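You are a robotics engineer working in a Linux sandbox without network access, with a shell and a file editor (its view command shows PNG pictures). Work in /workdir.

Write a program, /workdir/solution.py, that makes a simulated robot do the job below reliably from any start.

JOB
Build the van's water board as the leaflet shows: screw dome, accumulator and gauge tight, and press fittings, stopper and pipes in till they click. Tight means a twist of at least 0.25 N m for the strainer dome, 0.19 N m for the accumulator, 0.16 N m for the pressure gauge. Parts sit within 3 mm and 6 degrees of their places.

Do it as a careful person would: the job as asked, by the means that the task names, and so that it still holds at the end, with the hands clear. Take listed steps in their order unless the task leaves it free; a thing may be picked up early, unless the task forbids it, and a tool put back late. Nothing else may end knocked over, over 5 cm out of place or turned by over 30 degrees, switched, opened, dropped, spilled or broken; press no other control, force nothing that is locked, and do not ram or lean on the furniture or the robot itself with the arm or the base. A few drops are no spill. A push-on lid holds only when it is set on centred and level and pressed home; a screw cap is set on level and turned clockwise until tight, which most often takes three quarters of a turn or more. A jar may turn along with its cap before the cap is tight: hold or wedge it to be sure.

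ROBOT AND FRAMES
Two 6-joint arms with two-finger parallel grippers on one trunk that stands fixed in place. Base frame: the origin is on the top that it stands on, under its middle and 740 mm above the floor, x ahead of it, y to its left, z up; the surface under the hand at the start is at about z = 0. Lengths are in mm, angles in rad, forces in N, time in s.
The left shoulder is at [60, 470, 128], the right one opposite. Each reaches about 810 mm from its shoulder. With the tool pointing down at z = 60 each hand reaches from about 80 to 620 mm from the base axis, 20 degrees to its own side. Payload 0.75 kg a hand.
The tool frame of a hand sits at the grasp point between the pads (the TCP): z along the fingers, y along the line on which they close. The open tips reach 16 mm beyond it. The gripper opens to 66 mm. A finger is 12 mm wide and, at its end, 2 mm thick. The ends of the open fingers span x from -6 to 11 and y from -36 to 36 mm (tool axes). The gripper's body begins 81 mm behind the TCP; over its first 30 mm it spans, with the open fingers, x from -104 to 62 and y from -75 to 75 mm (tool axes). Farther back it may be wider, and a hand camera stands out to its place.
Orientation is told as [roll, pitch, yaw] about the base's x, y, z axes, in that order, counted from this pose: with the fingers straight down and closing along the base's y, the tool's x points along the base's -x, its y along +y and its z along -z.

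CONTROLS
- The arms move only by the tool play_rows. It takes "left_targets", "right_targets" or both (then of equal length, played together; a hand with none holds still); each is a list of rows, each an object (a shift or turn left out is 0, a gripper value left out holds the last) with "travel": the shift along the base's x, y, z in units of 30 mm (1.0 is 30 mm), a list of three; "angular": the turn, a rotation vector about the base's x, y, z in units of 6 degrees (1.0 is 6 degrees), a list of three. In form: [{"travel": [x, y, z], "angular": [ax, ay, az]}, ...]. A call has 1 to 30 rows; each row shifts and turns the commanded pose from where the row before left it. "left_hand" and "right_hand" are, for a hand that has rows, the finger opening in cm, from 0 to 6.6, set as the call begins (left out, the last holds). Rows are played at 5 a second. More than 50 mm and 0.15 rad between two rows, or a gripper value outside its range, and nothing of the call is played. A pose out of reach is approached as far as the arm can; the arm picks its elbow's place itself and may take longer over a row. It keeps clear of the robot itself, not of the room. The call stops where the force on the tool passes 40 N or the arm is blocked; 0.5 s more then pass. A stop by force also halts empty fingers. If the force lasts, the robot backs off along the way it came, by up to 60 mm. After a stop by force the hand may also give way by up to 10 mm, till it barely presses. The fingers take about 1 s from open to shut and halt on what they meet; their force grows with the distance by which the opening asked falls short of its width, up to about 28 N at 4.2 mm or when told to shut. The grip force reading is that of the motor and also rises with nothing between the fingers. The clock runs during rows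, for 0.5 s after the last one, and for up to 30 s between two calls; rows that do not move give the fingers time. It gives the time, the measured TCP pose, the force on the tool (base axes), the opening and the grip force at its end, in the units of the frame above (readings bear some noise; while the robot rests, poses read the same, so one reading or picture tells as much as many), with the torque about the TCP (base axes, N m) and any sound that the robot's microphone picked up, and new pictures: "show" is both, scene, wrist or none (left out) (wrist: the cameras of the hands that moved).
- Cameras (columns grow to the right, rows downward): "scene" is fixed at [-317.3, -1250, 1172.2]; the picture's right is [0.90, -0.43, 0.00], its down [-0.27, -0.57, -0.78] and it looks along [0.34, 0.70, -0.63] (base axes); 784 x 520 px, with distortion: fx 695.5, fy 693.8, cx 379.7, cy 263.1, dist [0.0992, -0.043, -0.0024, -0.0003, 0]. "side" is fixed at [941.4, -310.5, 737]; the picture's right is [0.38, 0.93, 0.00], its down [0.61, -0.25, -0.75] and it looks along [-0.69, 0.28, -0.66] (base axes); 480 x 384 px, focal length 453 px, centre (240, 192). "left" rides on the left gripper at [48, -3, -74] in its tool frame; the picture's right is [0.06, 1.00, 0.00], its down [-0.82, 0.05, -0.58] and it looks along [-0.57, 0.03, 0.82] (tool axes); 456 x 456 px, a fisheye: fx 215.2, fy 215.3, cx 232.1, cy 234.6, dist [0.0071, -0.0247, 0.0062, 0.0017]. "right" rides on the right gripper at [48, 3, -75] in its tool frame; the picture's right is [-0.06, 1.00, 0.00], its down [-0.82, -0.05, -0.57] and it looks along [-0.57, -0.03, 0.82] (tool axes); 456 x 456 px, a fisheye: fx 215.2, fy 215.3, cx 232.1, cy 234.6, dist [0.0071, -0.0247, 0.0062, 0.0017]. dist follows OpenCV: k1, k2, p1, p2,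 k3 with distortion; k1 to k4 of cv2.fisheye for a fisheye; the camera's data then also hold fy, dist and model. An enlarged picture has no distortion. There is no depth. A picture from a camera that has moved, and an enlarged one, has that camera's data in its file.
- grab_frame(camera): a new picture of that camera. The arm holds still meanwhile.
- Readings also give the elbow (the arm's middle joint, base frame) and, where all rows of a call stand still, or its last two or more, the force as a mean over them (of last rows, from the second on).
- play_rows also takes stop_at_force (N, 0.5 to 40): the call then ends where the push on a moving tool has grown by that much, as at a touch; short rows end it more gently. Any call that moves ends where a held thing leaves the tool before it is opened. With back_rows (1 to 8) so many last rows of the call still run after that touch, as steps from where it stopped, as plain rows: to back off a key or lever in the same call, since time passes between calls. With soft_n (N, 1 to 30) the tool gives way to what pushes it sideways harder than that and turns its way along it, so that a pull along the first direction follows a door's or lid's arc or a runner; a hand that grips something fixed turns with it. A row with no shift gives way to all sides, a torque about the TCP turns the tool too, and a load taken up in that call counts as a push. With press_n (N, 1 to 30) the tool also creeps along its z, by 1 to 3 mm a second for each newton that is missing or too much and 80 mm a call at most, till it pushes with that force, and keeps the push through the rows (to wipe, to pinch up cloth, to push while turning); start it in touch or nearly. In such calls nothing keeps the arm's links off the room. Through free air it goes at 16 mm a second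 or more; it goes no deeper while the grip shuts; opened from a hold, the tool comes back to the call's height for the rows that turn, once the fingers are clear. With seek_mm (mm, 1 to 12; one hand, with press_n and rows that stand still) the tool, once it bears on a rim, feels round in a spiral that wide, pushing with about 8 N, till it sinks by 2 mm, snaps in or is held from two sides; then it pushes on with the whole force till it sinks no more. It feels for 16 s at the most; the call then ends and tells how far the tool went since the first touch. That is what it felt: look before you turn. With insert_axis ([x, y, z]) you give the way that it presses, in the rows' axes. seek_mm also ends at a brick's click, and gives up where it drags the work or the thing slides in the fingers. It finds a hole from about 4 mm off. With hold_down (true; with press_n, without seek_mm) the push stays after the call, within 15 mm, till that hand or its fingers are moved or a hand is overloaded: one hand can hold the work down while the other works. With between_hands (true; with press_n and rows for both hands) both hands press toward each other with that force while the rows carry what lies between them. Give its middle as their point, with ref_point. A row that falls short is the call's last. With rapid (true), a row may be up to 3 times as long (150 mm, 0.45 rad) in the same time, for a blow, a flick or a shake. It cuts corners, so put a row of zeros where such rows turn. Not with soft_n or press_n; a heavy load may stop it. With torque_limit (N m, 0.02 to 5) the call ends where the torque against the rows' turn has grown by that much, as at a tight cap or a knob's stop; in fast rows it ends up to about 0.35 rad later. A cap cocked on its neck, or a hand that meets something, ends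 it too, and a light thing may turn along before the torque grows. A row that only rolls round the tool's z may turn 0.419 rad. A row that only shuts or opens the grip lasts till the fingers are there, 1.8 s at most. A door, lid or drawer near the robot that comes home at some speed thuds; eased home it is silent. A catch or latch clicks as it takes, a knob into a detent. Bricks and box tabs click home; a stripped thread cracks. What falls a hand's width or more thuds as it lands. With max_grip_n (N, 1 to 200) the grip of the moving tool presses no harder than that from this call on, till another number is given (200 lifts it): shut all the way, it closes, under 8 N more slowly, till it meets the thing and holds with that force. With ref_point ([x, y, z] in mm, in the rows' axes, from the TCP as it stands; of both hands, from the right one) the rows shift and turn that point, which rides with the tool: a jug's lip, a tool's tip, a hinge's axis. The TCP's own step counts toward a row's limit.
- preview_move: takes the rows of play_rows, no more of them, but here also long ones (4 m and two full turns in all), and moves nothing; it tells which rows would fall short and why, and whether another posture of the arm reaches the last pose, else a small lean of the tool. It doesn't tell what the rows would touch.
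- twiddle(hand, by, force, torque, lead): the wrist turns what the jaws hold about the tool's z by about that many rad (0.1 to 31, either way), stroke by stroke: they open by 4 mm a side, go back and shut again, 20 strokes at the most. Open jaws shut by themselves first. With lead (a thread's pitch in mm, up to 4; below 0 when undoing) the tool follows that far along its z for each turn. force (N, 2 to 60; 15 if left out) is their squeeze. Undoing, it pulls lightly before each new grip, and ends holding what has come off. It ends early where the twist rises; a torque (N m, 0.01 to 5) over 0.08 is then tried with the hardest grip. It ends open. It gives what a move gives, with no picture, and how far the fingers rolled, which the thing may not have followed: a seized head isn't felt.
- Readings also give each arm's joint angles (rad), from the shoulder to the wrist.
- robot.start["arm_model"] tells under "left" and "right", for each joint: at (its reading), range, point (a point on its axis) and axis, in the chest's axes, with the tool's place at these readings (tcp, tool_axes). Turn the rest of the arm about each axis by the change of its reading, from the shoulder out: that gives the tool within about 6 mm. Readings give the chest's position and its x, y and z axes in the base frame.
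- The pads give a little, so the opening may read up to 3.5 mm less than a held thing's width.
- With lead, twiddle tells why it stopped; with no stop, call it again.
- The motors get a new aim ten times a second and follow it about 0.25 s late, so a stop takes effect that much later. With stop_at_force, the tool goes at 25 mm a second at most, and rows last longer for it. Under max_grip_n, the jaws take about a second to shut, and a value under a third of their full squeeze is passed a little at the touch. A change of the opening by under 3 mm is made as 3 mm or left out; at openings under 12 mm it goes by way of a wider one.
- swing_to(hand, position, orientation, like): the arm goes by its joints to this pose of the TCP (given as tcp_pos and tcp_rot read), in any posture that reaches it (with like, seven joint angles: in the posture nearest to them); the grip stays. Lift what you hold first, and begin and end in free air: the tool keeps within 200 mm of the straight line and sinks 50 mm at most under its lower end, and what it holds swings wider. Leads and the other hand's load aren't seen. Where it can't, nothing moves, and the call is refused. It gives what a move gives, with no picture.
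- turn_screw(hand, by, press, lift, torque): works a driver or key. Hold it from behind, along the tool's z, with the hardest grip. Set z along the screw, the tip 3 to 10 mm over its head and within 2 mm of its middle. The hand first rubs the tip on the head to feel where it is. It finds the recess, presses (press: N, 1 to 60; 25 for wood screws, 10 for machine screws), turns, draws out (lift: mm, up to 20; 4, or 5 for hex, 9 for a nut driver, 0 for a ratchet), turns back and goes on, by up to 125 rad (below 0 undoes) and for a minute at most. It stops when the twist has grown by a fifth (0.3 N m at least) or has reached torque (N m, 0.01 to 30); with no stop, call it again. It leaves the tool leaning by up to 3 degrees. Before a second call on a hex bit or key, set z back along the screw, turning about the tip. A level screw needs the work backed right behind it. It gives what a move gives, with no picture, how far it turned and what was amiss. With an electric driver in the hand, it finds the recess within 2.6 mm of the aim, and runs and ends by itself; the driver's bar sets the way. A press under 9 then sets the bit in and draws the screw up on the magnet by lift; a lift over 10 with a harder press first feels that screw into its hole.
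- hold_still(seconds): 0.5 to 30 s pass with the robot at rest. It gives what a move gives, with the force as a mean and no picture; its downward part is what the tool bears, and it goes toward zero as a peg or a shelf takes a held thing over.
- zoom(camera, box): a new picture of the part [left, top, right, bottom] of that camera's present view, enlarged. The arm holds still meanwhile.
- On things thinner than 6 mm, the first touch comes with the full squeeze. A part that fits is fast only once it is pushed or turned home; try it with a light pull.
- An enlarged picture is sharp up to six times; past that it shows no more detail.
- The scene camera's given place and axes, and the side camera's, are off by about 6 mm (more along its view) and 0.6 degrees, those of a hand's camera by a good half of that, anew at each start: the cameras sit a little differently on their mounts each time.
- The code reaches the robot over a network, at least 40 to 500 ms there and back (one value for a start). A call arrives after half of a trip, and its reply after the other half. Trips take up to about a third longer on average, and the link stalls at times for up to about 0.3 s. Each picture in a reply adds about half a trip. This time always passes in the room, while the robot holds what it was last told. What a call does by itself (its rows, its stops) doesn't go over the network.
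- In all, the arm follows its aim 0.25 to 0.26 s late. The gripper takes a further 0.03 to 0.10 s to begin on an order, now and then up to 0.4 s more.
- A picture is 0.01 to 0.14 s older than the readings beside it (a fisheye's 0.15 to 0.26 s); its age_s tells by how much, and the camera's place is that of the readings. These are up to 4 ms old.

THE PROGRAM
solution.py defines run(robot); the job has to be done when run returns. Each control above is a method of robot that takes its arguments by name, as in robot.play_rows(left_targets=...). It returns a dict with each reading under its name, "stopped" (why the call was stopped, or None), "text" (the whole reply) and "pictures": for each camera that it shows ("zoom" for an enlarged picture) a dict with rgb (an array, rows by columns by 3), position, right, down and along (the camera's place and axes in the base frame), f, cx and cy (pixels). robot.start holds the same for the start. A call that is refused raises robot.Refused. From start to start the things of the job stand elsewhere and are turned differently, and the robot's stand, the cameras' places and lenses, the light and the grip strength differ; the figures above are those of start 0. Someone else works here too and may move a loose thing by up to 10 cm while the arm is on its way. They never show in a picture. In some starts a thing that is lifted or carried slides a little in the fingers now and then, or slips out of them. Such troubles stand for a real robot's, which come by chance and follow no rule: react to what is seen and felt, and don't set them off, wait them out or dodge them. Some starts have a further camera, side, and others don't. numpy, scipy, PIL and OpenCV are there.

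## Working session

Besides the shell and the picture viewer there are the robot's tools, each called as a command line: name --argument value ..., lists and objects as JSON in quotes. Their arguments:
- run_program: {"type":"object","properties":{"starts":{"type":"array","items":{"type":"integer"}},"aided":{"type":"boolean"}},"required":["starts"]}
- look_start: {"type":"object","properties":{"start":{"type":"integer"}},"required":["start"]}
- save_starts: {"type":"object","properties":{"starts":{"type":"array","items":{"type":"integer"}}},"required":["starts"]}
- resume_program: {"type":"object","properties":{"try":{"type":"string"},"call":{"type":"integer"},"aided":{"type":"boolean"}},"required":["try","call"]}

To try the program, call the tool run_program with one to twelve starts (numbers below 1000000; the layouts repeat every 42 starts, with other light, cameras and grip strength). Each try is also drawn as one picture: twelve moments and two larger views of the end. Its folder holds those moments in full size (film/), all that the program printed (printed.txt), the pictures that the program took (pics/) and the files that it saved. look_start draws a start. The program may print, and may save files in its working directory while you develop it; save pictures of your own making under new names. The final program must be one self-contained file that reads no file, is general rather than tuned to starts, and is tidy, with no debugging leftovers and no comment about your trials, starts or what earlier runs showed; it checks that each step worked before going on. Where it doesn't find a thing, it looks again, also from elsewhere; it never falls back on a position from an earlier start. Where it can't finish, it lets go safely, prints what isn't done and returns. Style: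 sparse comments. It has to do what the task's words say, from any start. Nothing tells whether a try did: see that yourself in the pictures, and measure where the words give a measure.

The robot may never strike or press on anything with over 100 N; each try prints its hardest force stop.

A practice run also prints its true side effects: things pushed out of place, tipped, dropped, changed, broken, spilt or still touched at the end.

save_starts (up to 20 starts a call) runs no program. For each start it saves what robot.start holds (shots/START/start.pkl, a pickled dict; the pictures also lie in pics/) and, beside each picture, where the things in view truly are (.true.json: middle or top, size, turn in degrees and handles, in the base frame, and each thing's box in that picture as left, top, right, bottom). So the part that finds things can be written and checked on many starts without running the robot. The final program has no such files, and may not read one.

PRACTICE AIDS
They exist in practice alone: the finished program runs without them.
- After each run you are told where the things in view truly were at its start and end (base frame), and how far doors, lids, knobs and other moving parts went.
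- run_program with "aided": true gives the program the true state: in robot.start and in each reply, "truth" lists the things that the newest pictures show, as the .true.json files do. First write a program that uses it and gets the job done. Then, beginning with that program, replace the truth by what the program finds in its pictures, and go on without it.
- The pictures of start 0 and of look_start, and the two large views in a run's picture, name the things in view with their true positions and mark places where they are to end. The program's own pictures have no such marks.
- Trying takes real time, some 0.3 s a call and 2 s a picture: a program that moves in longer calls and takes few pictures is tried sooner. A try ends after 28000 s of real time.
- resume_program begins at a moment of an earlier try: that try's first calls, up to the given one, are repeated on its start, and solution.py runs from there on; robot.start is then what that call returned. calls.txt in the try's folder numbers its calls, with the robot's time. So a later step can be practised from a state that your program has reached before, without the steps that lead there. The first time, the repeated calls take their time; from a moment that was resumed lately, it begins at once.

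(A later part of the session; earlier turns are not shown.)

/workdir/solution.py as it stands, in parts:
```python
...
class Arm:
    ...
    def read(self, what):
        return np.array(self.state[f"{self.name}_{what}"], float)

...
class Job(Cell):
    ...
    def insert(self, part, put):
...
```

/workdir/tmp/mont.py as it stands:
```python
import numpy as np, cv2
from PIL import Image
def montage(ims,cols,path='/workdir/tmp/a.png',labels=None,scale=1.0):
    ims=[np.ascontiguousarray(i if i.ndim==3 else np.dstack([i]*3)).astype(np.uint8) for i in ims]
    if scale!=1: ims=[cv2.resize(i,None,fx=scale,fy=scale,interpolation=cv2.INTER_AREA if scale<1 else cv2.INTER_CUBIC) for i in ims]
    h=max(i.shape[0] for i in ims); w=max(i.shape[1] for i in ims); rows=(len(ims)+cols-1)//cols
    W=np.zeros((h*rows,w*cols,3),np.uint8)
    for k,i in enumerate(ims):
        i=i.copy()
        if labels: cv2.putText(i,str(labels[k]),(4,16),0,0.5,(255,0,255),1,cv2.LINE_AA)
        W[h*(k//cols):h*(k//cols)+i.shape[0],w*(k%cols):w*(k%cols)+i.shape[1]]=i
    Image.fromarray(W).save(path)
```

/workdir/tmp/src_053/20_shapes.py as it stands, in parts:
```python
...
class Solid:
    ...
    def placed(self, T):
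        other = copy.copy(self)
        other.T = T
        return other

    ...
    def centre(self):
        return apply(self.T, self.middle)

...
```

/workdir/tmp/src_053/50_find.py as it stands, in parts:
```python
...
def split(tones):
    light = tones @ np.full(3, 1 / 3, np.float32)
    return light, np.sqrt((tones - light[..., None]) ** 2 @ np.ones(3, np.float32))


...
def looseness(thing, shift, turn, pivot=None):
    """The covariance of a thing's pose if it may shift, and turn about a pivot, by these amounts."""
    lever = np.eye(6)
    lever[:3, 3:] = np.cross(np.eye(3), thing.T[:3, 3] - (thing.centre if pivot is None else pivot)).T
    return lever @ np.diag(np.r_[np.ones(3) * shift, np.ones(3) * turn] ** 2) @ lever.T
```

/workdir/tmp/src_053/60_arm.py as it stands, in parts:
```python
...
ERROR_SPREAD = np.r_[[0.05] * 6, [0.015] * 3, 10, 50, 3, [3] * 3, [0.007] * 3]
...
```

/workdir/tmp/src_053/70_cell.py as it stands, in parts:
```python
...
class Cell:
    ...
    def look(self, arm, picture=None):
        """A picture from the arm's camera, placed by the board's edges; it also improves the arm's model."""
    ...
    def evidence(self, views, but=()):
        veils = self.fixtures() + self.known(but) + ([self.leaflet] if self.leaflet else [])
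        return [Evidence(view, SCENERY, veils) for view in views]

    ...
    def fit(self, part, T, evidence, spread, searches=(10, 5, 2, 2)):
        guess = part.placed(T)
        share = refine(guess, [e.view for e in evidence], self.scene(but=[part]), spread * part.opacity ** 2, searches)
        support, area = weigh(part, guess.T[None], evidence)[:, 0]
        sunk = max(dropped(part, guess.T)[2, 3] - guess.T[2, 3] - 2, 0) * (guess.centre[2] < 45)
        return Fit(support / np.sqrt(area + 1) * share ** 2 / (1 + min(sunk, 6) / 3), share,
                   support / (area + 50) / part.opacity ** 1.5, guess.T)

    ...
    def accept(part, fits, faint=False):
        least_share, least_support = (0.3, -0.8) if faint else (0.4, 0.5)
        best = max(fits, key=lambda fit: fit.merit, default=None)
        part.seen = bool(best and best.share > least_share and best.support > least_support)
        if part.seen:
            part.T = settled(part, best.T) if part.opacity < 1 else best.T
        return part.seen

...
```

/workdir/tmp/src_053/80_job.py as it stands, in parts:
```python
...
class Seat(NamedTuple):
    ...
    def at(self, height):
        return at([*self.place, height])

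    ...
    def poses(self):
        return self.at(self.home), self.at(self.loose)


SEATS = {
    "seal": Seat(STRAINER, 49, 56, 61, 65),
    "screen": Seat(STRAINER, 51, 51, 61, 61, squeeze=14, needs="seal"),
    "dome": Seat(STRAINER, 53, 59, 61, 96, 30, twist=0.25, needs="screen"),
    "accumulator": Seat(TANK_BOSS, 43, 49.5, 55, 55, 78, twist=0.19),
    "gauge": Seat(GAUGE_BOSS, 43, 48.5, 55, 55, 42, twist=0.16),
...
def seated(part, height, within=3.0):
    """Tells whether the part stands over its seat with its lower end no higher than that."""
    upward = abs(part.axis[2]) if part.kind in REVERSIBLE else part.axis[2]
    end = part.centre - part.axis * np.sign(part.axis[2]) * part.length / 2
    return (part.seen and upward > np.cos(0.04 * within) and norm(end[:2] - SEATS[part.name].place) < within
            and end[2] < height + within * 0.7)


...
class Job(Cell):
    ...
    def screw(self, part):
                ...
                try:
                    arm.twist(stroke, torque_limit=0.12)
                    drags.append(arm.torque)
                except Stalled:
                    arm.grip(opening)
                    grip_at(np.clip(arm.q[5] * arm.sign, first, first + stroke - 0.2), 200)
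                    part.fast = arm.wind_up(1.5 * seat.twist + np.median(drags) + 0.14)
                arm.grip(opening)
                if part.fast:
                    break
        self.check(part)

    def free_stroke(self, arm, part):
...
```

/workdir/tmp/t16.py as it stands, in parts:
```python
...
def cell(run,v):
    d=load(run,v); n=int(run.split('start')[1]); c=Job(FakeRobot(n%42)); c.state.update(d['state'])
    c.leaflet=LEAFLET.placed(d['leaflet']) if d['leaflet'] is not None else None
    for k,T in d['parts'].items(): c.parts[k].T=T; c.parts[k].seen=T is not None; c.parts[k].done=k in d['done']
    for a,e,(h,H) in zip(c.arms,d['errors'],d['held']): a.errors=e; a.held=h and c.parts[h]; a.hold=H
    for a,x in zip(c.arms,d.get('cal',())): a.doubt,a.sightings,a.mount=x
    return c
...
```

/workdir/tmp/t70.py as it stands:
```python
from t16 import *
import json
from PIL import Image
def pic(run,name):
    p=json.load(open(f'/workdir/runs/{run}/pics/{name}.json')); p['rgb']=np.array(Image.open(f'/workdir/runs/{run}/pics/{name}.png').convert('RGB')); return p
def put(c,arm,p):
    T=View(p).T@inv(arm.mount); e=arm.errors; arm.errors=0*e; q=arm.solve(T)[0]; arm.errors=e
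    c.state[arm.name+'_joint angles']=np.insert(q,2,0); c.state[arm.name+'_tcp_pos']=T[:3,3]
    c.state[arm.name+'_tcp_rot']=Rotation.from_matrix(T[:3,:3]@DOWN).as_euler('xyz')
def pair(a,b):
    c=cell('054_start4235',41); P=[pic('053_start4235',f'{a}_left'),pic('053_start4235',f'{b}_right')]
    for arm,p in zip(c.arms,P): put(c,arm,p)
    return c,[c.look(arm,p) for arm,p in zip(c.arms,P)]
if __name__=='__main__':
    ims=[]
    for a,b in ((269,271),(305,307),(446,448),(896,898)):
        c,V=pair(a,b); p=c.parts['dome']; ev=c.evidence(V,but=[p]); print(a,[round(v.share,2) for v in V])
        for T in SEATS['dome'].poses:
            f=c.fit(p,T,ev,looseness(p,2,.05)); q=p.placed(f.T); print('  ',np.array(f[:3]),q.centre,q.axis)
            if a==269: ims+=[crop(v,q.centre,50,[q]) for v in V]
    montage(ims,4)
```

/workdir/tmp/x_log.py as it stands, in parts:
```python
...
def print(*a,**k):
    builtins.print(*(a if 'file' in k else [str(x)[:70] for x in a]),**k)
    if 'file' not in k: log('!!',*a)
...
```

```bash
cd /workdir/tmp; cat > t71.py <<'EOF'
from t70 import *
run='053_start4235'
c=cell('054_start4235',41)
for a in c.arms: a.errors=a.errors*0; a.doubt=np.diag(ERROR_SPREAD**2); a.sightings=[]
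c0=cell('054_start4235',15)
for n in ('seal','screen','dome'): c.parts[n].T=c0.parts[n].T; c.parts[n].done=False
names=sorted([os.path.basename(f)[:-4] for f in glob.glob(f'/workdir/runs/{run}/pics/*.png') if 'left' in f or 'right' in f],key=lambda s:(int(s.split('_')[0]),s))
for a in c.arms: put(c,a,pic(run,'000_'+a.name))
V={}
def chk(n,ks):
    p=c.parts[n]; ev=c.evidence([V[k] for k in ks],but=[p]); F=[c.fit(p,T,ev,looseness(p,2,.05)) for T in (p.T,*SEATS[n].poses)]
    c.accept(p,F,p.opacity<1); print(n,ks,p.centre,p.axis,seated(p,SEATS[n].home),[(round(f.merit,1),round(p.placed(f.T).centre[2],1)) for f in F] if 0 else np.array([(f.merit,p.placed(f.T).centre[2]) for f in F]).ravel())
last=None
for s in names:
    k=int(s.split('_')[0])
    if k>600: break
    arm=c.arms['right' in s]; p=pic(run,s); put(c,arm,p)
    if k==61: c.parts['seal'].T=SEATS['seal'].poses[1]
    if k==148: c.parts['screen'].T=SEATS['screen'].poses[1]
    if k==178: c.parts['dome'].T=SEATS['dome'].poses[1]
    V[k]=c.look(arm,p)
    if k in (62,81,102,120): chk('seal',(last,k))
    if k==149: chk('screen',(last,k))
    if k>=179 and 'right' in s: chk('dome',(last,k))
    last=k
EOF
time python t71.py
```

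```text
seal (61, 62) [383.01 107.24  58.02] [ 0.2  -0.18  0.96] False [60.3  58.02 59.62 57.55 60.3  58.02]
seal (79, 81) [383.22 107.19  58.34] [ 0.22 -0.17  0.96] False [84.18 58.34 82.49 58.14 81.84 58.33]
seal (100, 102) [382.24 108.21  60.03] [0.03 0.07 1.  ] False [79.75 60.22 75.27 59.75 83.19 60.03]
seal (117, 120) [381.7  108.29  51.43] [-0.01 -0.    1.  ] True [20.87 54.8  70.37 51.17 70.68 51.43]
screen (148, 149) [382.18 107.59  72.91] [ 0.   -0.01  1.  ] True [51.99 72.91 51.99 72.91 51.99 72.91]
dome (178, 179) [381.5  109.06  82.95] [ 0.01 -0.02  1.  ] False [37.6  82.95 33.63 81.39 37.6  82.95]
dome (269, 271) [382.04 108.42  77.53] [ 0. -0.  1.] True [20.64 79.63 25.32 77.53  9.44 80.48]
dome (305, 307) [382.15 108.53  77.49] [ 0.   -0.01  1.  ] True [23.25 77.49 22.34 77.56 18.14 79.51]
dome (339, 341) [382.01 109.29  77.51] [ 0.01 -0.04  1.  ] True [28.11 77.51 19.09 77.58 22.21 79.37]
dome (374, 376) [381.91 109.56  77.4 ] [ 0.02 -0.04  1.  ] True [21.66 77.4  18.92 77.82 14.12 79.87]
dome (409, 411) [381.52 109.61  77.61] [ 0.03 -0.04  1.  ] True [31.36 77.61 19.08 77.73 16.57 79.94]
dome (446, 448) [381.52 109.61  77.55] [ 0.03 -0.05  1.  ] False [27.05 77.55 22.88 77.59 19.73 79.36]
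dome (480, 482) [381.36 109.61  77.8 ] [ 0.04 -0.05  1.  ] False [25.49 77.8  20.88 77.75 14.12 79.88]
dome (514, 516) [381.1  109.73  77.87] [ 0.04 -0.06  1.  ] False [30.22 77.87 29.52 77.74 10.95 80.69]
dome (548, 550) [381.32 109.63  77.67] [ 0.04 -0.05  1.  ] False [30.16 77.67 20.1  77.53 10.69 80.27]
dome (583, 585) [381.43 109.63  77.67] [ 0.04 -0.05  1.  ] False [30.67 77.67 20.96 77.88 12.4  80.58]
real	0m18.326s
user	0m17.922s
sys	0m0.332s
```

```bash
cd /workdir; python - <<'EOF'
p='src/80_job.py'; s=open(p).read()
old="""                if part.fast:
                    break
"""
new="""                if part.fast:
                    part.T = seat.at(seat.home)
                    break
"""
if new not in s:
    assert s.count(old)==1
    open(p,'w').write(s.replace(old,new))
EOF
./build.sh; diff solution.py tmp/sol_053.py
cd tmp; sed -e "s/if k>600: break/if k>900: break/" -e "s/    if k>=179 and 'right' in s: chk/    if k>200: c.parts['dome'].T=SEATS['dome'].poses[0]\n    if k==179: c.parts['dome'].T=SEATS['dome'].poses[0]; print('control: dome not yet screwed down, fit begun from home')\n    if k>=179 and 'right' in s: chk/" t71.py > t72.py; python t72.py | tail -22
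```

```text
1906d1905
<                     part.T = seat.at(seat.home)
screen (148, 149) [382.18 107.59  72.91] [ 0.   -0.01  1.  ] True [51.99 72.91 51.99 72.91 51.99 72.91]
control: dome not yet screwed down, fit begun from home
dome (178, 179) [381.5  109.06  82.95] [ 0.01 -0.02  1.  ] False [33.63 81.39 33.63 81.39 37.6  82.95]
dome (269, 271) [382.06 108.41  77.51] [ 0. -0.  1.] True [25.39 77.51 25.39 77.51  9.24 80.44]
dome (305, 307) [382.09 108.45  77.54] [ 0.   -0.01  1.  ] True [24.62 77.54 24.62 77.54 18.27 79.54]
dome (339, 341) [381.3  108.84  79.39] [ 0.04 -0.02  1.  ] True [19.06 77.6  19.06 77.6  22.88 79.39]
dome (374, 376) [382.21 108.29  77.83] [ 0.01 -0.    1.  ] True [19.35 77.83 19.35 77.83 14.14 79.95]
dome (409, 411) [382.38 108.13  77.75] [ 0.   -0.01  1.  ] True [19.1  77.75 19.1  77.75 15.43 80.07]
dome (446, 448) [382.46 108.15  77.64] [-0. -0.  1.] True [21.76 77.64 21.76 77.64 19.72 79.39]
dome (480, 482) [382.57 108.07  77.77] [-0. -0.  1.] True [21.26 77.77 21.26 77.77 13.4  80.12]
dome (514, 516) [381.67 109.36  77.71] [ 0.02 -0.04  1.  ] True [32.72 77.71 32.72 77.71 11.88 80.65]
dome (548, 550) [382.54 108.04  77.51] [0. 0. 1.] True [19.56 77.51 19.56 77.51 12.66 80.19]
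dome (583, 585) [382.44 108.2   77.88] [ 0. -0.  1.] True [21.68 77.88 21.68 77.88 12.93 80.64]
dome (617, 619) [382.17 108.21  77.68] [-0. -0.  1.] True [19.02 77.68 19.02 77.68 12.06 80.08]
dome (652, 654) [382.2  108.31  77.55] [ 0. -0.  1.] True [21.49 77.55 21.49 77.55 17.84 79.69]
dome (684, 686) [381.88 108.38  77.79] [ 0.01 -0.01  1.  ] True [27.94 77.79 27.94 77.79 22.09 79.68]
dome (719, 721) [382.34 108.05  77.79] [-0. -0.  1.] True [20.38 77.79 20.38 77.79 19.07 79.83]
dome (755, 757) [382.58 107.85  77.58] [-0. -0.  1.] True [22.86 77.58 22.86 77.58 20.47 79.61]
dome (789, 791) [381.94 108.44  77.7 ] [ 0.   -0.01  1.  ] True [23.9  77.7  23.9  77.7  20.32 79.41]
dome (824, 826) [381.16 108.51  79.46] [ 0.04 -0.01  1.  ] True [20.4  77.73 20.4  77.73 20.44 79.46]
dome (860, 863) [382.41 108.18  77.52] [-0.   -0.01  1.  ] True [22.72 77.52 22.72 77.52 19.26 79.54]
dome (896, 898) [382.17 108.39  77.77] [ 0.01 -0.01  1.  ] True [20.37 77.77 20.37 77.77 19.52 79.41]
```

```bash
cd /workdir; cp solution.py tmp/sol_055.py; rm -rf tmp/src_055; cp -r src tmp/src_055; grep -n -E "open\(|pickle|truth|import os|dbg" solution.py; head -20 solution.py; tail -5 solution.py
```

```text
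"""Builds the van's water board. Lengths in mm, angles in rad; the world frame is that of the kit board."""
import contextlib
import copy
import itertools
import re
from typing import NamedTuple

import cv2
import numpy as np
from scipy.sparse.csgraph import dijkstra
from scipy.spatial import ConvexHull
from scipy.spatial.transform import Rotation

# ---------------------------------------------------------------- geometry

X, Y, Z = np.eye(3)


def unit(v):
    v = np.asarray(v, float)
        print("Not done: " + ", ".join(undone) if undone else "The water board is built.")


def run(robot):
    Job(robot).build()
```

run_program --starts '[5041,5042,5044,5047,5048,5051,5052,5053,5057,5063,5073,5075]'

```text
start 5041: the program ran to its end; ended at 1809 s after 985 calls; force stops 0; side effects: none; picture: runs/055_start5041/film.png
truly, at the start (base frame, mm): dome seal middle [325.0, 230.0, 19.0], turned -90.0 degrees; strainer screen middle [370.0, 396.0, 31.0], turned 47.0 degrees; strainer dome middle [233.0, 340.0, 34.0], turned 141.0 degrees; accumulator middle [506.0, 236.0, 27.0], turned -29.0 degrees; pressure gauge middle [465.0, 365.0, 32.0], turned -46.0 degrees; check fitting middle [388.0, -441.0, 21.0], turned 29.0 degrees; pipe tail middle [380.0, -320.0, 49.0], turned -90.0 degrees; check fitting middle [326.0, -395.0, 21.0], turned 71.0 degrees; pipe tail middle [380.0, -390.0, 49.0], turned -90.0 degrees; check fitting middle [343.0, -349.0, 21.0], turned 36.0 degrees; pipe tail middle [380.0, -250.0, 49.0], turned -90.0 degrees; port stopper middle [207.0, -130.0, 20.0], turned 128.0 degrees; manifold plate middle [340.0, -20.0, 36.0], turned -90.0 degrees; water kit board middle [330.0, -20.0, 15.0], turned -90.0 degrees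; water board leaflet middle [605.0, -21.0, 133.0], turned -90.0 degrees
truly, at the end (base frame, mm): dome seal middle [381.0, 87.0, 51.0], turned -23.0 degrees; strainer screen middle [381.0, 87.0, 73.0], turned -44.0 degrees; strainer dome middle [381.0, 86.0, 78.0], turned 138.0 degrees; accumulator middle [381.0, -22.0, 107.0], turned 75.0 degrees; pressure gauge middle [380.0, -127.0, 66.0], turned 33.0 degrees; check fitting middle [293.0, 87.0, 67.0], turned 166.0 degrees; pipe tail middle [293.0, 87.0, 119.0], turned -147.0 degrees; check fitting middle [293.0, 15.0, 67.0], turned -179.0 degrees; pipe tail middle [293.0, 15.0, 119.0], turned 71.0 degrees; check fitting middle [293.0, -57.0, 67.0], turned -159.0 degrees; pipe tail middle [293.0, -57.0, 119.0], turned -75.0 degrees; port stopper middle [292.0, -129.0, 55.0], turned -74.0 degrees; orange t-shirt middle [398.0, -757.0, 32.0], its own corners (two of the hem, then the upper outer ends) [[337.0, -761.0, 2.0], [390.0, -755.0, 1.0], [431.0, -858.0, 1.0], [347.0, -682.0, 1.0]], the middle of its top edge [481.0, -766.0, 3.0], 18% lying open
The water board is built.

start 5042: the program ran to its end; ended at 1775 s after 879 calls; force stops 0; side effects: none; picture: runs/055_start5042/film.png
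truly, at the start (base frame, mm): dome seal middle [325.0, 230.0, 19.0], turned -90.0 degrees; strainer screen middle [264.0, 388.0, 31.0], turned 53.0 degrees; strainer dome middle [386.0, 419.0, 32.0], turned 130.0 degrees; accumulator middle [246.0, 243.0, 36.0], turned 66.0 degrees; pressure gauge middle [455.0, 290.0, 32.0], turned 142.0 degrees; check fitting middle [300.0, -241.0, 21.0], turned 160.0 degrees; pipe tail middle [380.0, -320.0, 49.0], turned -90.0 degrees; check fitting middle [440.0, -393.0, 21.0], turned 113.0 degrees; pipe tail middle [380.0, -390.0, 49.0], turned -90.0 degrees; check fitting middle [342.0, -343.0, 21.0], turned -41.0 degrees; pipe tail middle [380.0, -250.0, 49.0], turned -90.0 degrees; port stopper middle [205.0, -170.0, 20.0], turned 39.0 degrees; manifold plate middle [340.0, -20.0, 36.0], turned -90.0 degrees; water kit board middle [330.0, -20.0, 15.0], turned -90.0 degrees; water board leaflet middle [605.0, -24.0, 133.0], turned -92.0 degrees
truly, at the end (base frame, mm): dome seal middle [381.0, 87.0, 51.0], turned 91.0 degrees; strainer screen middle [381.0, 87.0, 73.0], turned 98.0 degrees; strainer dome middle [381.0, 87.0, 78.0], turned 34.0 degrees; accumulator middle [381.0, -21.0, 107.0], turned -174.0 degrees; pressure gauge middle [381.0, -126.0, 66.0], turned 127.0 degrees; check fitting middle [293.0, 87.0, 67.0], turned -174.0 degrees; pipe tail middle [293.0, 87.0, 119.0], turned 44.0 degrees; check fitting middle [293.0, 15.0, 67.0], turned -124.0 degrees; pipe tail middle [293.0, 15.0, 119.0], turned -146.0 degrees; check fitting middle [293.0, -57.0, 67.0], turned 164.0 degrees; pipe tail middle [293.0, -57.0, 119.0], turned 125.0 degrees; port stopper middle [293.0, -129.0, 55.0], turned -71.0 degrees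; orange t-shirt middle [398.0, -757.0, 32.0], its own corners (two of the hem, then the upper outer ends) [[337.0, -761.0, 2.0], [390.0, -755.0, 1.0], [431.0, -858.0, 1.0], [347.0, -682.0, 1.0]], the middle of its top edge [481.0, -766.0, 3.0], 18% lying open
dome: it does not take the thread
The water board is built.

start 5044: the program ran to its end; ended at 1683 s after 886 calls; force stops 0; side effects: none; picture: runs/055_start5044/film.png
truly, at the start (base frame, mm): dome seal middle [325.0, 230.0, 19.0], turned -90.0 degrees; strainer screen middle [217.0, 201.0, 31.0], turned -56.0 degrees; strainer dome middle [230.0, 335.0, 34.0], turned 104.0 degrees; accumulator middle [410.0, 230.0, 81.0], turned -90.0 degrees; pressure gauge middle [306.0, 353.0, 32.0], turned 135.0 degrees; check fitting middle [398.0, -464.0, 14.0], turned -18.0 degrees; pipe tail middle [380.0, -320.0, 49.0], turned -90.0 degrees; check fitting middle [422.0, -385.0, 21.0], turned -33.0 degrees; pipe tail middle [380.0, -390.0, 49.0], turned -90.0 degrees; check fitting middle [309.0, -307.0, 21.0], turned -28.0 degrees; pipe tail middle [380.0, -250.0, 49.0], turned -90.0 degrees; port stopper middle [291.0, -224.0, 20.0], turned 180.0 degrees; manifold plate middle [340.0, -20.0, 36.0], turned -90.0 degrees; water kit board middle [330.0, -20.0, 15.0], turned -90.0 degrees; water board leaflet middle [607.0, 38.0, 133.0], turned -89.0 degrees
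truly, at the end (base frame, mm): dome seal middle [381.0, 89.0, 51.0], turned -87.0 degrees; strainer screen middle [382.0, 88.0, 73.0], turned 100.0 degrees; strainer dome middle [381.0, 88.0, 78.0], turned 100.0 degrees; accumulator middle [381.0, -20.0, 107.0], turned -47.0 degrees; pressure gauge middle [381.0, -125.0, 66.0], turned -132.0 degrees; check fitting middle [293.0, 88.0, 67.0], turned -179.0 degrees; pipe tail middle [293.0, 88.0, 119.0], turned -137.0 degrees; check fitting middle [293.0, 16.0, 67.0], turned -130.0 degrees; pipe tail middle [293.0, 16.0, 119.0], turned -161.0 degrees; check fitting middle [293.0, -56.0, 67.0], turned -142.0 degrees; pipe tail middle [293.0, -56.0, 119.0], turned -179.0 degrees; port stopper middle [293.0, -128.0, 55.0], turned -75.0 degrees; orange t-shirt middle [398.0, -757.0, 32.0], its own corners (two of the hem, then the upper outer ends) [[337.0, -761.0, 2.0], [390.0, -755.0, 1.0], [431.0, -858.0, 1.0], [347.0, -682.0, 1.0]], the middle of its top edge [481.0, -766.0, 3.0], 18% lying open
truly, parts that move: label printer cover turns from 0 (shut) to 110 (open) degrees: -0 at the start, -0 to -0 on the way, -0 at the end
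The water board is built.

start 5047: the program ran to its end; ended at 1519 s after 865 calls; force stops 0; side effects: none; picture: runs/055_start5047/film.png
truly, at the start (base frame, mm): dome seal middle [325.0, 230.0, 19.0], turned -90.0 degrees; strainer screen middle [367.0, 397.0, 31.0], turned -41.0 degrees; strainer dome middle [293.0, 373.0, 34.0], turned -42.0 degrees; accumulator middle [557.0, 302.0, 27.0], turned 134.0 degrees; pressure gauge middle [191.0, 316.0, 32.0], turned 22.0 degrees; check fitting middle [431.0, -286.0, 21.0], turned 98.0 degrees; pipe tail middle [380.0, -320.0, 49.0], turned -90.0 degrees; check fitting middle [225.0, -150.0, 21.0], turned 0.0 degrees; pipe tail middle [380.0, -390.0, 49.0], turned -90.0 degrees; check fitting middle [341.0, -439.0, 21.0], turned 149.0 degrees; pipe tail middle [380.0, -250.0, 49.0], turned -90.0 degrees; port stopper middle [345.0, -336.0, 20.0], turned 175.0 degrees; manifold plate middle [340.0, -20.0, 36.0], turned -90.0 degrees; water kit board middle [330.0, -20.0, 15.0], turned -90.0 degrees; water board leaflet middle [601.0, -31.0, 133.0], turned -92.0 degrees
truly, at the end (base frame, mm): dome seal middle [381.0, 88.0, 51.0], turned -8.0 degrees; strainer screen middle [381.0, 87.0, 73.0], turned -145.0 degrees; strainer dome middle [381.0, 88.0, 78.0], turned -59.0 degrees; accumulator middle [381.0, -20.0, 107.0], turned 66.0 degrees; pressure gauge middle [381.0, -125.0, 66.0], turned 130.0 degrees; check fitting middle [293.0, 88.0, 67.0], turned -150.0 degrees; pipe tail middle [293.0, 88.0, 119.0], turned -145.0 degrees; check fitting middle [293.0, 16.0, 67.0], turned 173.0 degrees; pipe tail middle [293.0, 16.0, 119.0], turned -144.0 degrees; check fitting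 middle [293.0, -56.0, 67.0], turned -165.0 degrees; pipe tail middle [293.0, -56.0, 119.0], turned 168.0 degrees; port stopper middle [293.0, -128.0, 55.0], turned -79.0 degrees; orange t-shirt middle [398.0, -757.0, 32.0], its own corners (two of the hem, then the upper outer ends) [[337.0, -761.0, 2.0], [390.0, -755.0, 1.0], [431.0, -858.0, 1.0], [347.0, -682.0, 1.0]], the middle of its top edge [481.0, -766.0, 3.0], 18% lying open
truly, parts that move: label printer cover turns from 0 (shut) to 110 (open) degrees: -0 at the start, -0 to -0 on the way, -0 at the end
dome: it is not where it was
The water board is built.

start 5048: the program ran to its end; ended at 1664 s after 898 calls; force stops 0; side effects: none; picture: runs/055_start5048/film.png
truly, at the start (base frame, mm): dome seal middle [348.0, 229.0, 36.0], turned -87.0 degrees; strainer screen middle [245.0, 195.0, 31.0], turned -170.0 degrees; strainer dome middle [419.0, 407.0, 34.0], turned 152.0 degrees; accumulator middle [597.0, 254.0, 27.0], turned 174.0 degrees; pressure gauge middle [365.0, 230.0, 28.0], turned 1.0 degrees; check fitting middle [138.0, -168.0, 12.0], turned 1.0 degrees; pipe tail middle [380.0, -320.0, 49.0], turned -90.0 degrees; check fitting middle [211.0, -299.0, 21.0], turned 46.0 degrees; pipe tail middle [380.0, -390.0, 49.0], turned -90.0 degrees; check fitting middle [440.0, -339.0, 21.0], turned 1.0 degrees; pipe tail middle [380.0, -250.0, 49.0], turned -90.0 degrees; port stopper middle [171.0, -49.0, 11.0], turned 164.0 degrees; manifold plate middle [340.0, -20.0, 36.0], turned -90.0 degrees; water kit board middle [330.0, -20.0, 15.0], turned -90.0 degrees; water board leaflet middle [591.0, -41.0, 133.0], turned -90.0 degrees
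truly, at the end (base frame, mm): dome seal middle [382.0, 87.0, 51.0], turned -166.0 degrees; strainer screen middle [382.0, 88.0, 73.0], turned -112.0 degrees; strainer dome middle [381.0, 88.0, 78.0], turned 58.0 degrees; accumulator middle [381.0, -20.0, 107.0], turned -143.0 degrees; pressure gauge middle [381.0, -125.0, 66.0], turned 91.0 degrees; check fitting middle [293.0, 88.0, 67.0], turned 85.0 degrees; pipe tail middle [293.0, 88.0, 119.0], turned 40.0 degrees; check fitting middle [293.0, 16.0, 67.0], turned -149.0 degrees; pipe tail middle [293.0, 16.0, 119.0], turned 57.0 degrees; check fitting middle [293.0, -56.0, 67.0], turned 179.0 degrees; pipe tail middle [293.0, -56.0, 119.0], turned -135.0 degrees; port stopper middle [293.0, -128.0, 55.0], turned 18.0 degrees; orange t-shirt middle [398.0, -757.0, 32.0], its own corners (two of the hem, then the upper outer ends) [[337.0, -761.0, 2.0], [390.0, -755.0, 1.0], [431.0, -858.0, 1.0], [347.0, -682.0, 1.0]], the middle of its top edge [481.0, -766.0, 3.0], 18% lying open
truly, parts that move: label printer cover turns from 0 (shut) to 110 (open) degrees: -0 at the start, -0 to -0 on the way, -0 at the end
gauge: it is not where it was
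The water board is built.

start 5051: the program ran to its end; ended at 1936 s after 869 calls; force stops 0; side effects: none; picture: runs/055_start5051/film.png
truly, at the start (base frame, mm): dome seal middle [325.0, 230.0, 19.0], turned -90.0 degrees; strainer screen middle [208.0, 251.0, 31.0], turned -70.0 degrees; strainer dome middle [299.0, 362.0, 34.0], turned 19.0 degrees; accumulator middle [406.0, 522.0, 27.0], turned -66.0 degrees; pressure gauge middle [160.0, 333.0, 21.0], turned -90.0 degrees; check fitting middle [171.0, -167.0, 13.0], turned -117.0 degrees; pipe tail middle [380.0, -320.0, 49.0], turned -90.0 degrees; check fitting middle [234.0, -281.0, 21.0], turned -9.0 degrees; pipe tail middle [380.0, -390.0, 49.0], turned -90.0 degrees; check fitting middle [420.0, -392.0, 21.0], turned 148.0 degrees; pipe tail middle [380.0, -250.0, 49.0], turned -90.0 degrees; port stopper middle [334.0, -370.0, 20.0], turned 56.0 degrees; manifold plate middle [340.0, -20.0, 36.0], turned -90.0 degrees; water kit board middle [330.0, -20.0, 15.0], turned -90.0 degrees; water board leaflet middle [594.0, -39.0, 133.0], turned -88.0 degrees
truly, at the end (base frame, mm): dome seal middle [382.0, 88.0, 51.0], turned -10.0 degrees; strainer screen middle [381.0, 87.0, 73.0], turned 65.0 degrees; strainer dome middle [381.0, 88.0, 78.0], turned -16.0 degrees; accumulator middle [381.0, -20.0, 107.0], turned 38.0 degrees; pressure gauge middle [381.0, -125.0, 66.0], turned -174.0 degrees; check fitting middle [293.0, 88.0, 67.0], turned 105.0 degrees; pipe tail middle [293.0, 88.0, 119.0], turned 38.0 degrees; check fitting middle [293.0, 16.0, 67.0], turned 121.0 degrees; pipe tail middle [293.0, 16.0, 119.0], turned -148.0 degrees; check fitting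 middle [293.0, -56.0, 67.0], turned -74.0 degrees; pipe tail middle [293.0, -56.0, 119.0], turned 126.0 degrees; port stopper middle [293.0, -128.0, 55.0], turned -67.0 degrees; orange t-shirt middle [398.0, -757.0, 32.0], its own corners (two of the hem, then the upper outer ends) [[337.0, -761.0, 2.0], [390.0, -755.0, 1.0], [431.0, -858.0, 1.0], [347.0, -682.0, 1.0]], the middle of its top edge [481.0, -766.0, 3.0], 18% lying open
The water board is built.

start 5052: the program ran to its end; ended at 1798 s after 791 calls; force stops 0; side effects: none; picture: runs/055_start5052/film.png
truly, at the start (base frame, mm): dome seal middle [325.0, 180.0, 19.0], turned -90.0 degrees; strainer screen middle [163.0, 115.0, 15.0], turned -88.0 degrees; strainer dome middle [176.0, 226.0, 31.0], turned -61.0 degrees; accumulator middle [495.0, 145.0, 29.0], turned -9.0 degrees; pressure gauge middle [211.0, 322.0, 32.0], turned -39.0 degrees; check fitting middle [314.0, -345.0, 21.0], turned -23.0 degrees; pipe tail middle [380.0, -370.0, 49.0], turned -90.0 degrees; check fitting middle [326.0, -440.0, 21.0], turned 59.0 degrees; pipe tail middle [380.0, -440.0, 49.0], turned -90.0 degrees; check fitting middle [356.0, -485.0, 21.0], turned -66.0 degrees; pipe tail middle [380.0, -300.0, 49.0], turned -90.0 degrees; port stopper middle [446.0, -321.0, 20.0], turned -80.0 degrees; manifold plate middle [340.0, -70.0, 36.0], turned -90.0 degrees; water kit board middle [330.0, -70.0, 15.0], turned -90.0 degrees; water board leaflet middle [607.0, -71.0, 133.0], turned -91.0 degrees
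truly, at the end (base frame, mm): dome seal middle [382.0, 38.0, 51.0], turned -20.0 degrees; strainer screen middle [381.0, 38.0, 73.0], turned -26.0 degrees; strainer dome middle [381.0, 38.0, 78.0], turned 48.0 degrees; accumulator middle [381.0, -70.0, 107.0], turned -116.0 degrees; pressure gauge middle [381.0, -175.0, 66.0], turned 4.0 degrees; check fitting middle [293.0, 38.0, 67.0], turned -137.0 degrees; pipe tail middle [293.0, 38.0, 119.0], turned -156.0 degrees; check fitting middle [293.0, -34.0, 67.0], turned 180.0 degrees; pipe tail middle [293.0, -34.0, 119.0], turned 177.0 degrees; check fitting middle [293.0, -106.0, 67.0], turned 162.0 degrees; pipe tail middle [293.0, -106.0, 119.0], turned -156.0 degrees; port stopper middle [293.0, -178.0, 55.0], turned -76.0 degrees; orange t-shirt middle [398.0, -807.0, 32.0], its own corners (two of the hem, then the upper outer ends) [[337.0, -811.0, 2.0], [390.0, -805.0, 1.0], [431.0, -908.0, 1.0], [347.0, -732.0, 1.0]], the middle of its top edge [481.0, -816.0, 3.0], 18% lying open
truly, parts that move: label printer cover turns from 0 (shut) to 110 (open) degrees: -0 at the start, -0 to -0 on the way, -0 at the end
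The water board is built.

start 5053: the program ran to its end; ended at 1850 s after 872 calls; force stops 0; side effects: none; picture: runs/055_start5053/film.png
truly, at the start (base frame, mm): dome seal middle [325.0, 230.0, 19.0], turned -90.0 degrees; strainer screen middle [168.0, 278.0, 15.0], turned -90.0 degrees; strainer dome middle [230.0, 366.0, 34.0], turned -169.0 degrees; accumulator middle [560.0, 279.0, 27.0], turned -167.0 degrees; pressure gauge middle [329.0, 450.0, 21.0], turned 179.0 degrees; check fitting middle [194.0, -299.0, 21.0], turned 7.0 degrees; pipe tail middle [380.0, -320.0, 49.0], turned -90.0 degrees; check fitting middle [486.0, -278.0, 12.0], turned 11.0 degrees; pipe tail middle [380.0, -390.0, 49.0], turned -90.0 degrees; check fitting middle [341.0, -432.0, 21.0], turned 110.0 degrees; pipe tail middle [380.0, -250.0, 49.0], turned -90.0 degrees; port stopper middle [413.0, -265.0, 20.0], turned 167.0 degrees; manifold plate middle [340.0, -20.0, 36.0], turned -90.0 degrees; water kit board middle [330.0, -20.0, 15.0], turned -90.0 degrees; water board leaflet middle [602.0, -54.0, 133.0], turned -89.0 degrees
truly, at the end (base frame, mm): dome seal middle [382.0, 87.0, 51.0], turned 104.0 degrees; strainer screen middle [381.0, 87.0, 73.0], turned 63.0 degrees; strainer dome middle [382.0, 87.0, 78.0], turned -174.0 degrees; accumulator middle [381.0, -21.0, 107.0], turned -6.0 degrees; pressure gauge middle [381.0, -126.0, 66.0], turned 138.0 degrees; check fitting middle [294.0, 88.0, 67.0], turned -164.0 degrees; pipe tail middle [294.0, 88.0, 119.0], turned -131.0 degrees; check fitting middle [294.0, 16.0, 67.0], turned -89.0 degrees; pipe tail middle [294.0, 16.0, 119.0], turned 52.0 degrees; check fitting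 middle [293.0, -56.0, 67.0], turned 165.0 degrees; pipe tail middle [293.0, -56.0, 119.0], turned 139.0 degrees; port stopper middle [293.0, -128.0, 55.0], turned -108.0 degrees; orange t-shirt middle [398.0, -757.0, 32.0], its own corners (two of the hem, then the upper outer ends) [[337.0, -761.0, 2.0], [390.0, -755.0, 1.0], [431.0, -858.0, 1.0], [347.0, -682.0, 1.0]], the middle of its top edge [481.0, -766.0, 3.0], 18% lying open
truly, parts that move: label printer cover turns from 0 (shut) to 110 (open) degrees: -0 at the start, -0 to -0 on the way, -0 at the end
screen: it is not where it was
The water board is built.

start 5057: the program ran to its end; ended at 1680 s after 878 calls; force stops 0; side effects: none; picture: runs/055_start5057/film.png
truly, at the start (base frame, mm): dome seal middle [325.0, 280.0, 19.0], turned -90.0 degrees; strainer screen middle [208.0, 313.0, 31.0], turned 6.0 degrees; strainer dome middle [222.0, 418.0, 34.0], turned 35.0 degrees; accumulator middle [65.0, 119.0, 28.0], turned -20.0 degrees; pressure gauge middle [360.0, 393.0, 32.0], turned 93.0 degrees; check fitting middle [204.0, -235.0, 21.0], turned 107.0 degrees; pipe tail middle [380.0, -270.0, 49.0], turned -90.0 degrees; check fitting middle [200.0, -178.0, 21.0], turned -174.0 degrees; pipe tail middle [380.0, -340.0, 49.0], turned -90.0 degrees; check fitting middle [221.0, -103.0, 21.0], turned -45.0 degrees; pipe tail middle [380.0, -200.0, 49.0], turned -90.0 degrees; port stopper middle [289.0, -407.0, 14.0], turned -53.0 degrees; manifold plate middle [340.0, 30.0, 36.0], turned -90.0 degrees; water kit board middle [330.0, 30.0, 15.0], turned -90.0 degrees; water board leaflet middle [590.0, 97.0, 133.0], turned -92.0 degrees
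truly, at the end (base frame, mm): dome seal middle [381.0, 138.0, 51.0], turned -14.0 degrees; strainer screen middle [381.0, 139.0, 73.0], turned -1.0 degrees; strainer dome middle [381.0, 138.0, 78.0], turned 121.0 degrees; accumulator middle [381.0, 30.0, 107.0], turned -79.0 degrees; pressure gauge middle [381.0, -75.0, 66.0], turned 21.0 degrees; check fitting middle [293.0, 138.0, 67.0], turned -125.0 degrees; pipe tail middle [293.0, 138.0, 119.0], turned 3.0 degrees; check fitting middle [293.0, 66.0, 67.0], turned -166.0 degrees; pipe tail middle [293.0, 66.0, 119.0], turned 57.0 degrees; check fitting middle [293.0, -6.0, 67.0], turned 144.0 degrees; pipe tail middle [293.0, -6.0, 119.0], turned 157.0 degrees; port stopper middle [293.0, -78.0, 55.0], turned 164.0 degrees; orange t-shirt middle [398.0, -707.0, 32.0], its own corners (two of the hem, then the upper outer ends) [[337.0, -711.0, 2.0], [390.0, -705.0, 1.0], [431.0, -808.0, 1.0], [347.0, -632.0, 1.0]], the middle of its top edge [481.0, -716.0, 3.0], 18% lying open
seal: the fingers do not get round it
The water board is built.

start 5063: the program ran to its end; ended at 1831 s after 882 calls; force stops 0; side effects: none; picture: runs/055_start5063/film.png
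truly, at the start (base frame, mm): dome seal middle [325.0, 230.0, 19.0], turned -90.0 degrees; strainer screen middle [197.0, 114.0, 31.0], turned 99.0 degrees; strainer dome middle [330.0, 341.0, 34.0], turned 75.0 degrees; accumulator middle [410.0, 230.0, 81.0], turned -90.0 degrees; pressure gauge middle [456.0, 351.0, 32.0], turned 150.0 degrees; check fitting middle [452.0, -314.0, 21.0], turned 76.0 degrees; pipe tail middle [380.0, -320.0, 49.0], turned -90.0 degrees; check fitting middle [409.0, -482.0, 12.0], turned -44.0 degrees; pipe tail middle [380.0, -390.0, 49.0], turned -90.0 degrees; check fitting middle [260.0, -517.0, 12.0], turned 99.0 degrees; pipe tail middle [380.0, -250.0, 49.0], turned -90.0 degrees; port stopper middle [310.0, -387.0, 20.0], turned 30.0 degrees; manifold plate middle [340.0, -20.0, 36.0], turned -90.0 degrees; water kit board middle [330.0, -20.0, 15.0], turned -90.0 degrees; water board leaflet middle [600.0, -76.0, 133.0], turned -89.0 degrees
truly, at the end (base frame, mm): dome seal middle [381.0, 87.0, 51.0], turned 162.0 degrees; strainer screen middle [382.0, 87.0, 73.0], turned -87.0 degrees; strainer dome middle [382.0, 87.0, 78.0], turned 72.0 degrees; accumulator middle [382.0, -21.0, 107.0], turned -59.0 degrees; pressure gauge middle [381.0, -126.0, 66.0], turned 111.0 degrees; check fitting middle [294.0, 87.0, 67.0], turned 106.0 degrees; pipe tail middle [294.0, 87.0, 119.0], turned -134.0 degrees; check fitting middle [294.0, 15.0, 67.0], turned -1.0 degrees; pipe tail middle [294.0, 15.0, 119.0], turned 71.0 degrees; check fitting middle [293.0, -57.0, 67.0], turned -103.0 degrees; pipe tail middle [293.0, -57.0, 119.0], turned 162.0 degrees; port stopper middle [293.0, -129.0, 55.0], turned -73.0 degrees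; orange t-shirt middle [399.0, -757.0, 32.0], its own corners (two of the hem, then the upper outer ends) [[337.0, -761.0, 2.0], [390.0, -755.0, 1.0], [432.0, -858.0, 1.0], [348.0, -682.0, 1.0]], the middle of its top edge [481.0, -766.0, 3.0], 18% lying open
truly, parts that move: label printer cover turns from 0 (shut) to 110 (open) degrees: -0 at the start, -0 to -0 on the way, -0 at the end
dome: it is not where it was
red fitting: the arm fell short
The water board is built.

start 5073: the program ran to its end; ended at 1649 s after 893 calls; force stops 0; side effects: none; picture: runs/055_start5073/film.png
truly, at the start (base frame, mm): dome seal middle [325.0, 280.0, 19.0], turned -90.0 degrees; strainer screen middle [256.0, 451.0, 31.0], turned -164.0 degrees; strainer dome middle [358.0, 363.0, 34.0], turned -57.0 degrees; accumulator middle [200.0, 184.0, 37.0], turned 57.0 degrees; pressure gauge middle [526.0, 338.0, 23.0], turned -28.0 degrees; check fitting middle [440.0, -201.0, 21.0], turned 131.0 degrees; pipe tail middle [380.0, -270.0, 49.0], turned -90.0 degrees; check fitting middle [295.0, -376.0, 21.0], turned -165.0 degrees; pipe tail middle [380.0, -340.0, 49.0], turned -90.0 degrees; check fitting middle [321.0, -237.0, 21.0], turned 124.0 degrees; pipe tail middle [380.0, -200.0, 49.0], turned -90.0 degrees; port stopper middle [452.0, -260.0, 20.0], turned -142.0 degrees; manifold plate middle [340.0, 30.0, 36.0], turned -90.0 degrees; water kit board middle [330.0, 30.0, 15.0], turned -90.0 degrees; water board leaflet middle [602.0, 27.0, 133.0], turned -91.0 degrees
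truly, at the end (base frame, mm): dome seal middle [380.0, 139.0, 51.0], turned -48.0 degrees; strainer screen middle [381.0, 138.0, 73.0], turned -80.0 degrees; strainer dome middle [381.0, 138.0, 78.0], turned -73.0 degrees; accumulator middle [381.0, 30.0, 107.0], turned -170.0 degrees; pressure gauge middle [381.0, -75.0, 66.0], turned 48.0 degrees; check fitting middle [293.0, 138.0, 67.0], turned -151.0 degrees; pipe tail middle [293.0, 138.0, 119.0], turned 58.0 degrees; check fitting middle [293.0, 66.0, 67.0], turned -161.0 degrees; pipe tail middle [293.0, 66.0, 119.0], turned -150.0 degrees; check fitting middle [293.0, -6.0, 67.0], turned -99.0 degrees; pipe tail middle [293.0, -6.0, 119.0], turned -163.0 degrees; port stopper middle [293.0, -78.0, 55.0], turned -101.0 degrees; orange t-shirt middle [398.0, -707.0, 32.0], its own corners (two of the hem, then the upper outer ends) [[337.0, -711.0, 2.0], [390.0, -705.0, 1.0], [431.0, -808.0, 1.0], [347.0, -632.0, 1.0]], the middle of its top edge [481.0, -716.0, 3.0], 18% lying open
The water board is built.

start 5075: the program ran to its end; ended at 1590 s after 827 calls; force stops 0; side effects: none; picture: runs/055_start5075/film.png
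truly, at the start (base frame, mm): dome seal middle [325.0, 230.0, 19.0], turned -90.0 degrees; strainer screen middle [498.0, 375.0, 15.0], turned -87.0 degrees; strainer dome middle [248.0, 340.0, 34.0], turned -95.0 degrees; accumulator middle [410.0, 230.0, 81.0], turned -90.0 degrees; pressure gauge middle [359.0, 341.0, 32.0], turned -82.0 degrees; check fitting middle [340.0, -427.0, 21.0], turned 119.0 degrees; pipe tail middle [380.0, -320.0, 49.0], turned -90.0 degrees; check fitting middle [212.0, -308.0, 21.0], turned 126.0 degrees; pipe tail middle [380.0, -390.0, 49.0], turned -90.0 degrees; check fitting middle [316.0, -327.0, 21.0], turned -141.0 degrees; pipe tail middle [380.0, -250.0, 49.0], turned -90.0 degrees; port stopper middle [132.0, -53.0, 11.0], turned 12.0 degrees; manifold plate middle [340.0, -20.0, 36.0], turned -90.0 degrees; water kit board middle [330.0, -20.0, 15.0], turned -90.0 degrees; water board leaflet middle [591.0, -16.0, 133.0], turned -90.0 degrees
truly, at the end (base frame, mm): dome seal middle [381.0, 88.0, 51.0], turned 139.0 degrees; strainer screen middle [381.0, 88.0, 73.0], turned -11.0 degrees; strainer dome middle [381.0, 88.0, 78.0], turned -179.0 degrees; accumulator middle [381.0, -20.0, 107.0], turned 145.0 degrees; pressure gauge middle [381.0, -125.0, 66.0], turned -145.0 degrees; check fitting middle [293.0, 88.0, 67.0], turned -180.0 degrees; pipe tail middle [293.0, 88.0, 119.0], turned -144.0 degrees; check fitting middle [293.0, 16.0, 67.0], turned -164.0 degrees; pipe tail middle [293.0, 16.0, 119.0], turned 62.0 degrees; check fitting middle [293.0, -56.0, 67.0], turned -179.0 degrees; pipe tail middle [293.0, -56.0, 119.0], turned -11.0 degrees; port stopper middle [293.0, -128.0, 55.0], turned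 15.0 degrees; orange t-shirt middle [398.0, -757.0, 32.0], its own corners (two of the hem, then the upper outer ends) [[337.0, -761.0, 2.0], [390.0, -755.0, 1.0], [431.0, -858.0, 1.0], [347.0, -682.0, 1.0]], the middle of its top edge [481.0, -766.0, 3.0], 18% lying open
seal: it slipped out of the fingers
red pipe: it is not where it was
The water board is built.
```

View /workdir/runs/055_start5042/film.png

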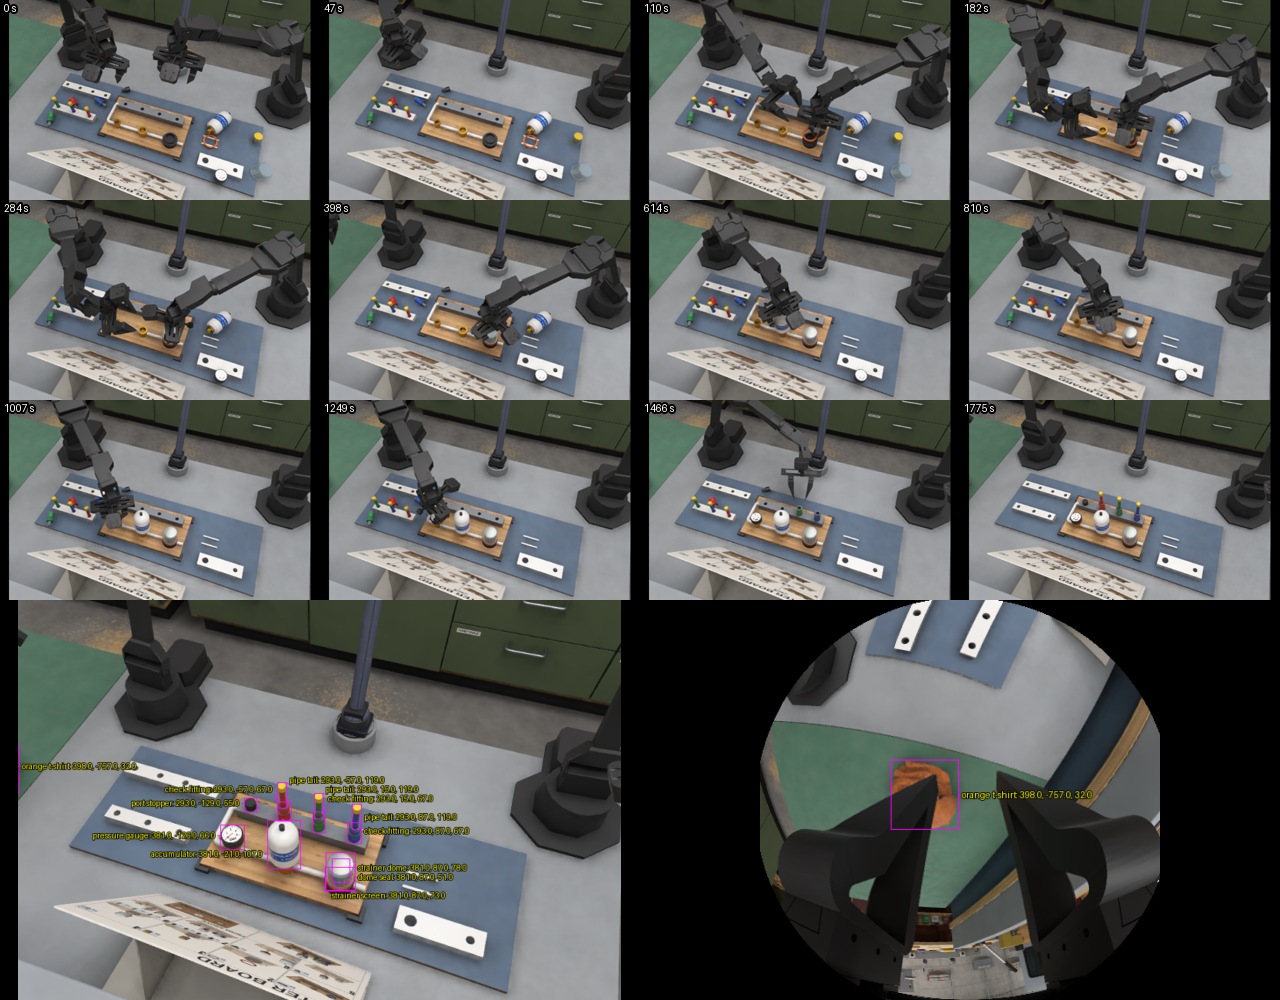

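```bash
cd /workdir; cmp solution.py runs/055_start5075/solution.py && echo "solution.py is the tried one"; python -c "
import sys,glob,os; sys.path.insert(0,'tmp')
from mont import *
F=sorted(glob.glob('runs/055_start5075/pics/*_*t.png'),key=lambda f:int(os.path.basename(f).split('_')[0]))
F=[f for f in F if 35<int(os.path.basename(f).split('_')[0])][:9]
montage([np.array(Image.open(f).convert('RGB')) for f in F],3,labels=[os.path.basename(f) for f in F],scale=.9)
"
```

```text
solution.py is the tried one
```

View /workdir/tmp/a.png

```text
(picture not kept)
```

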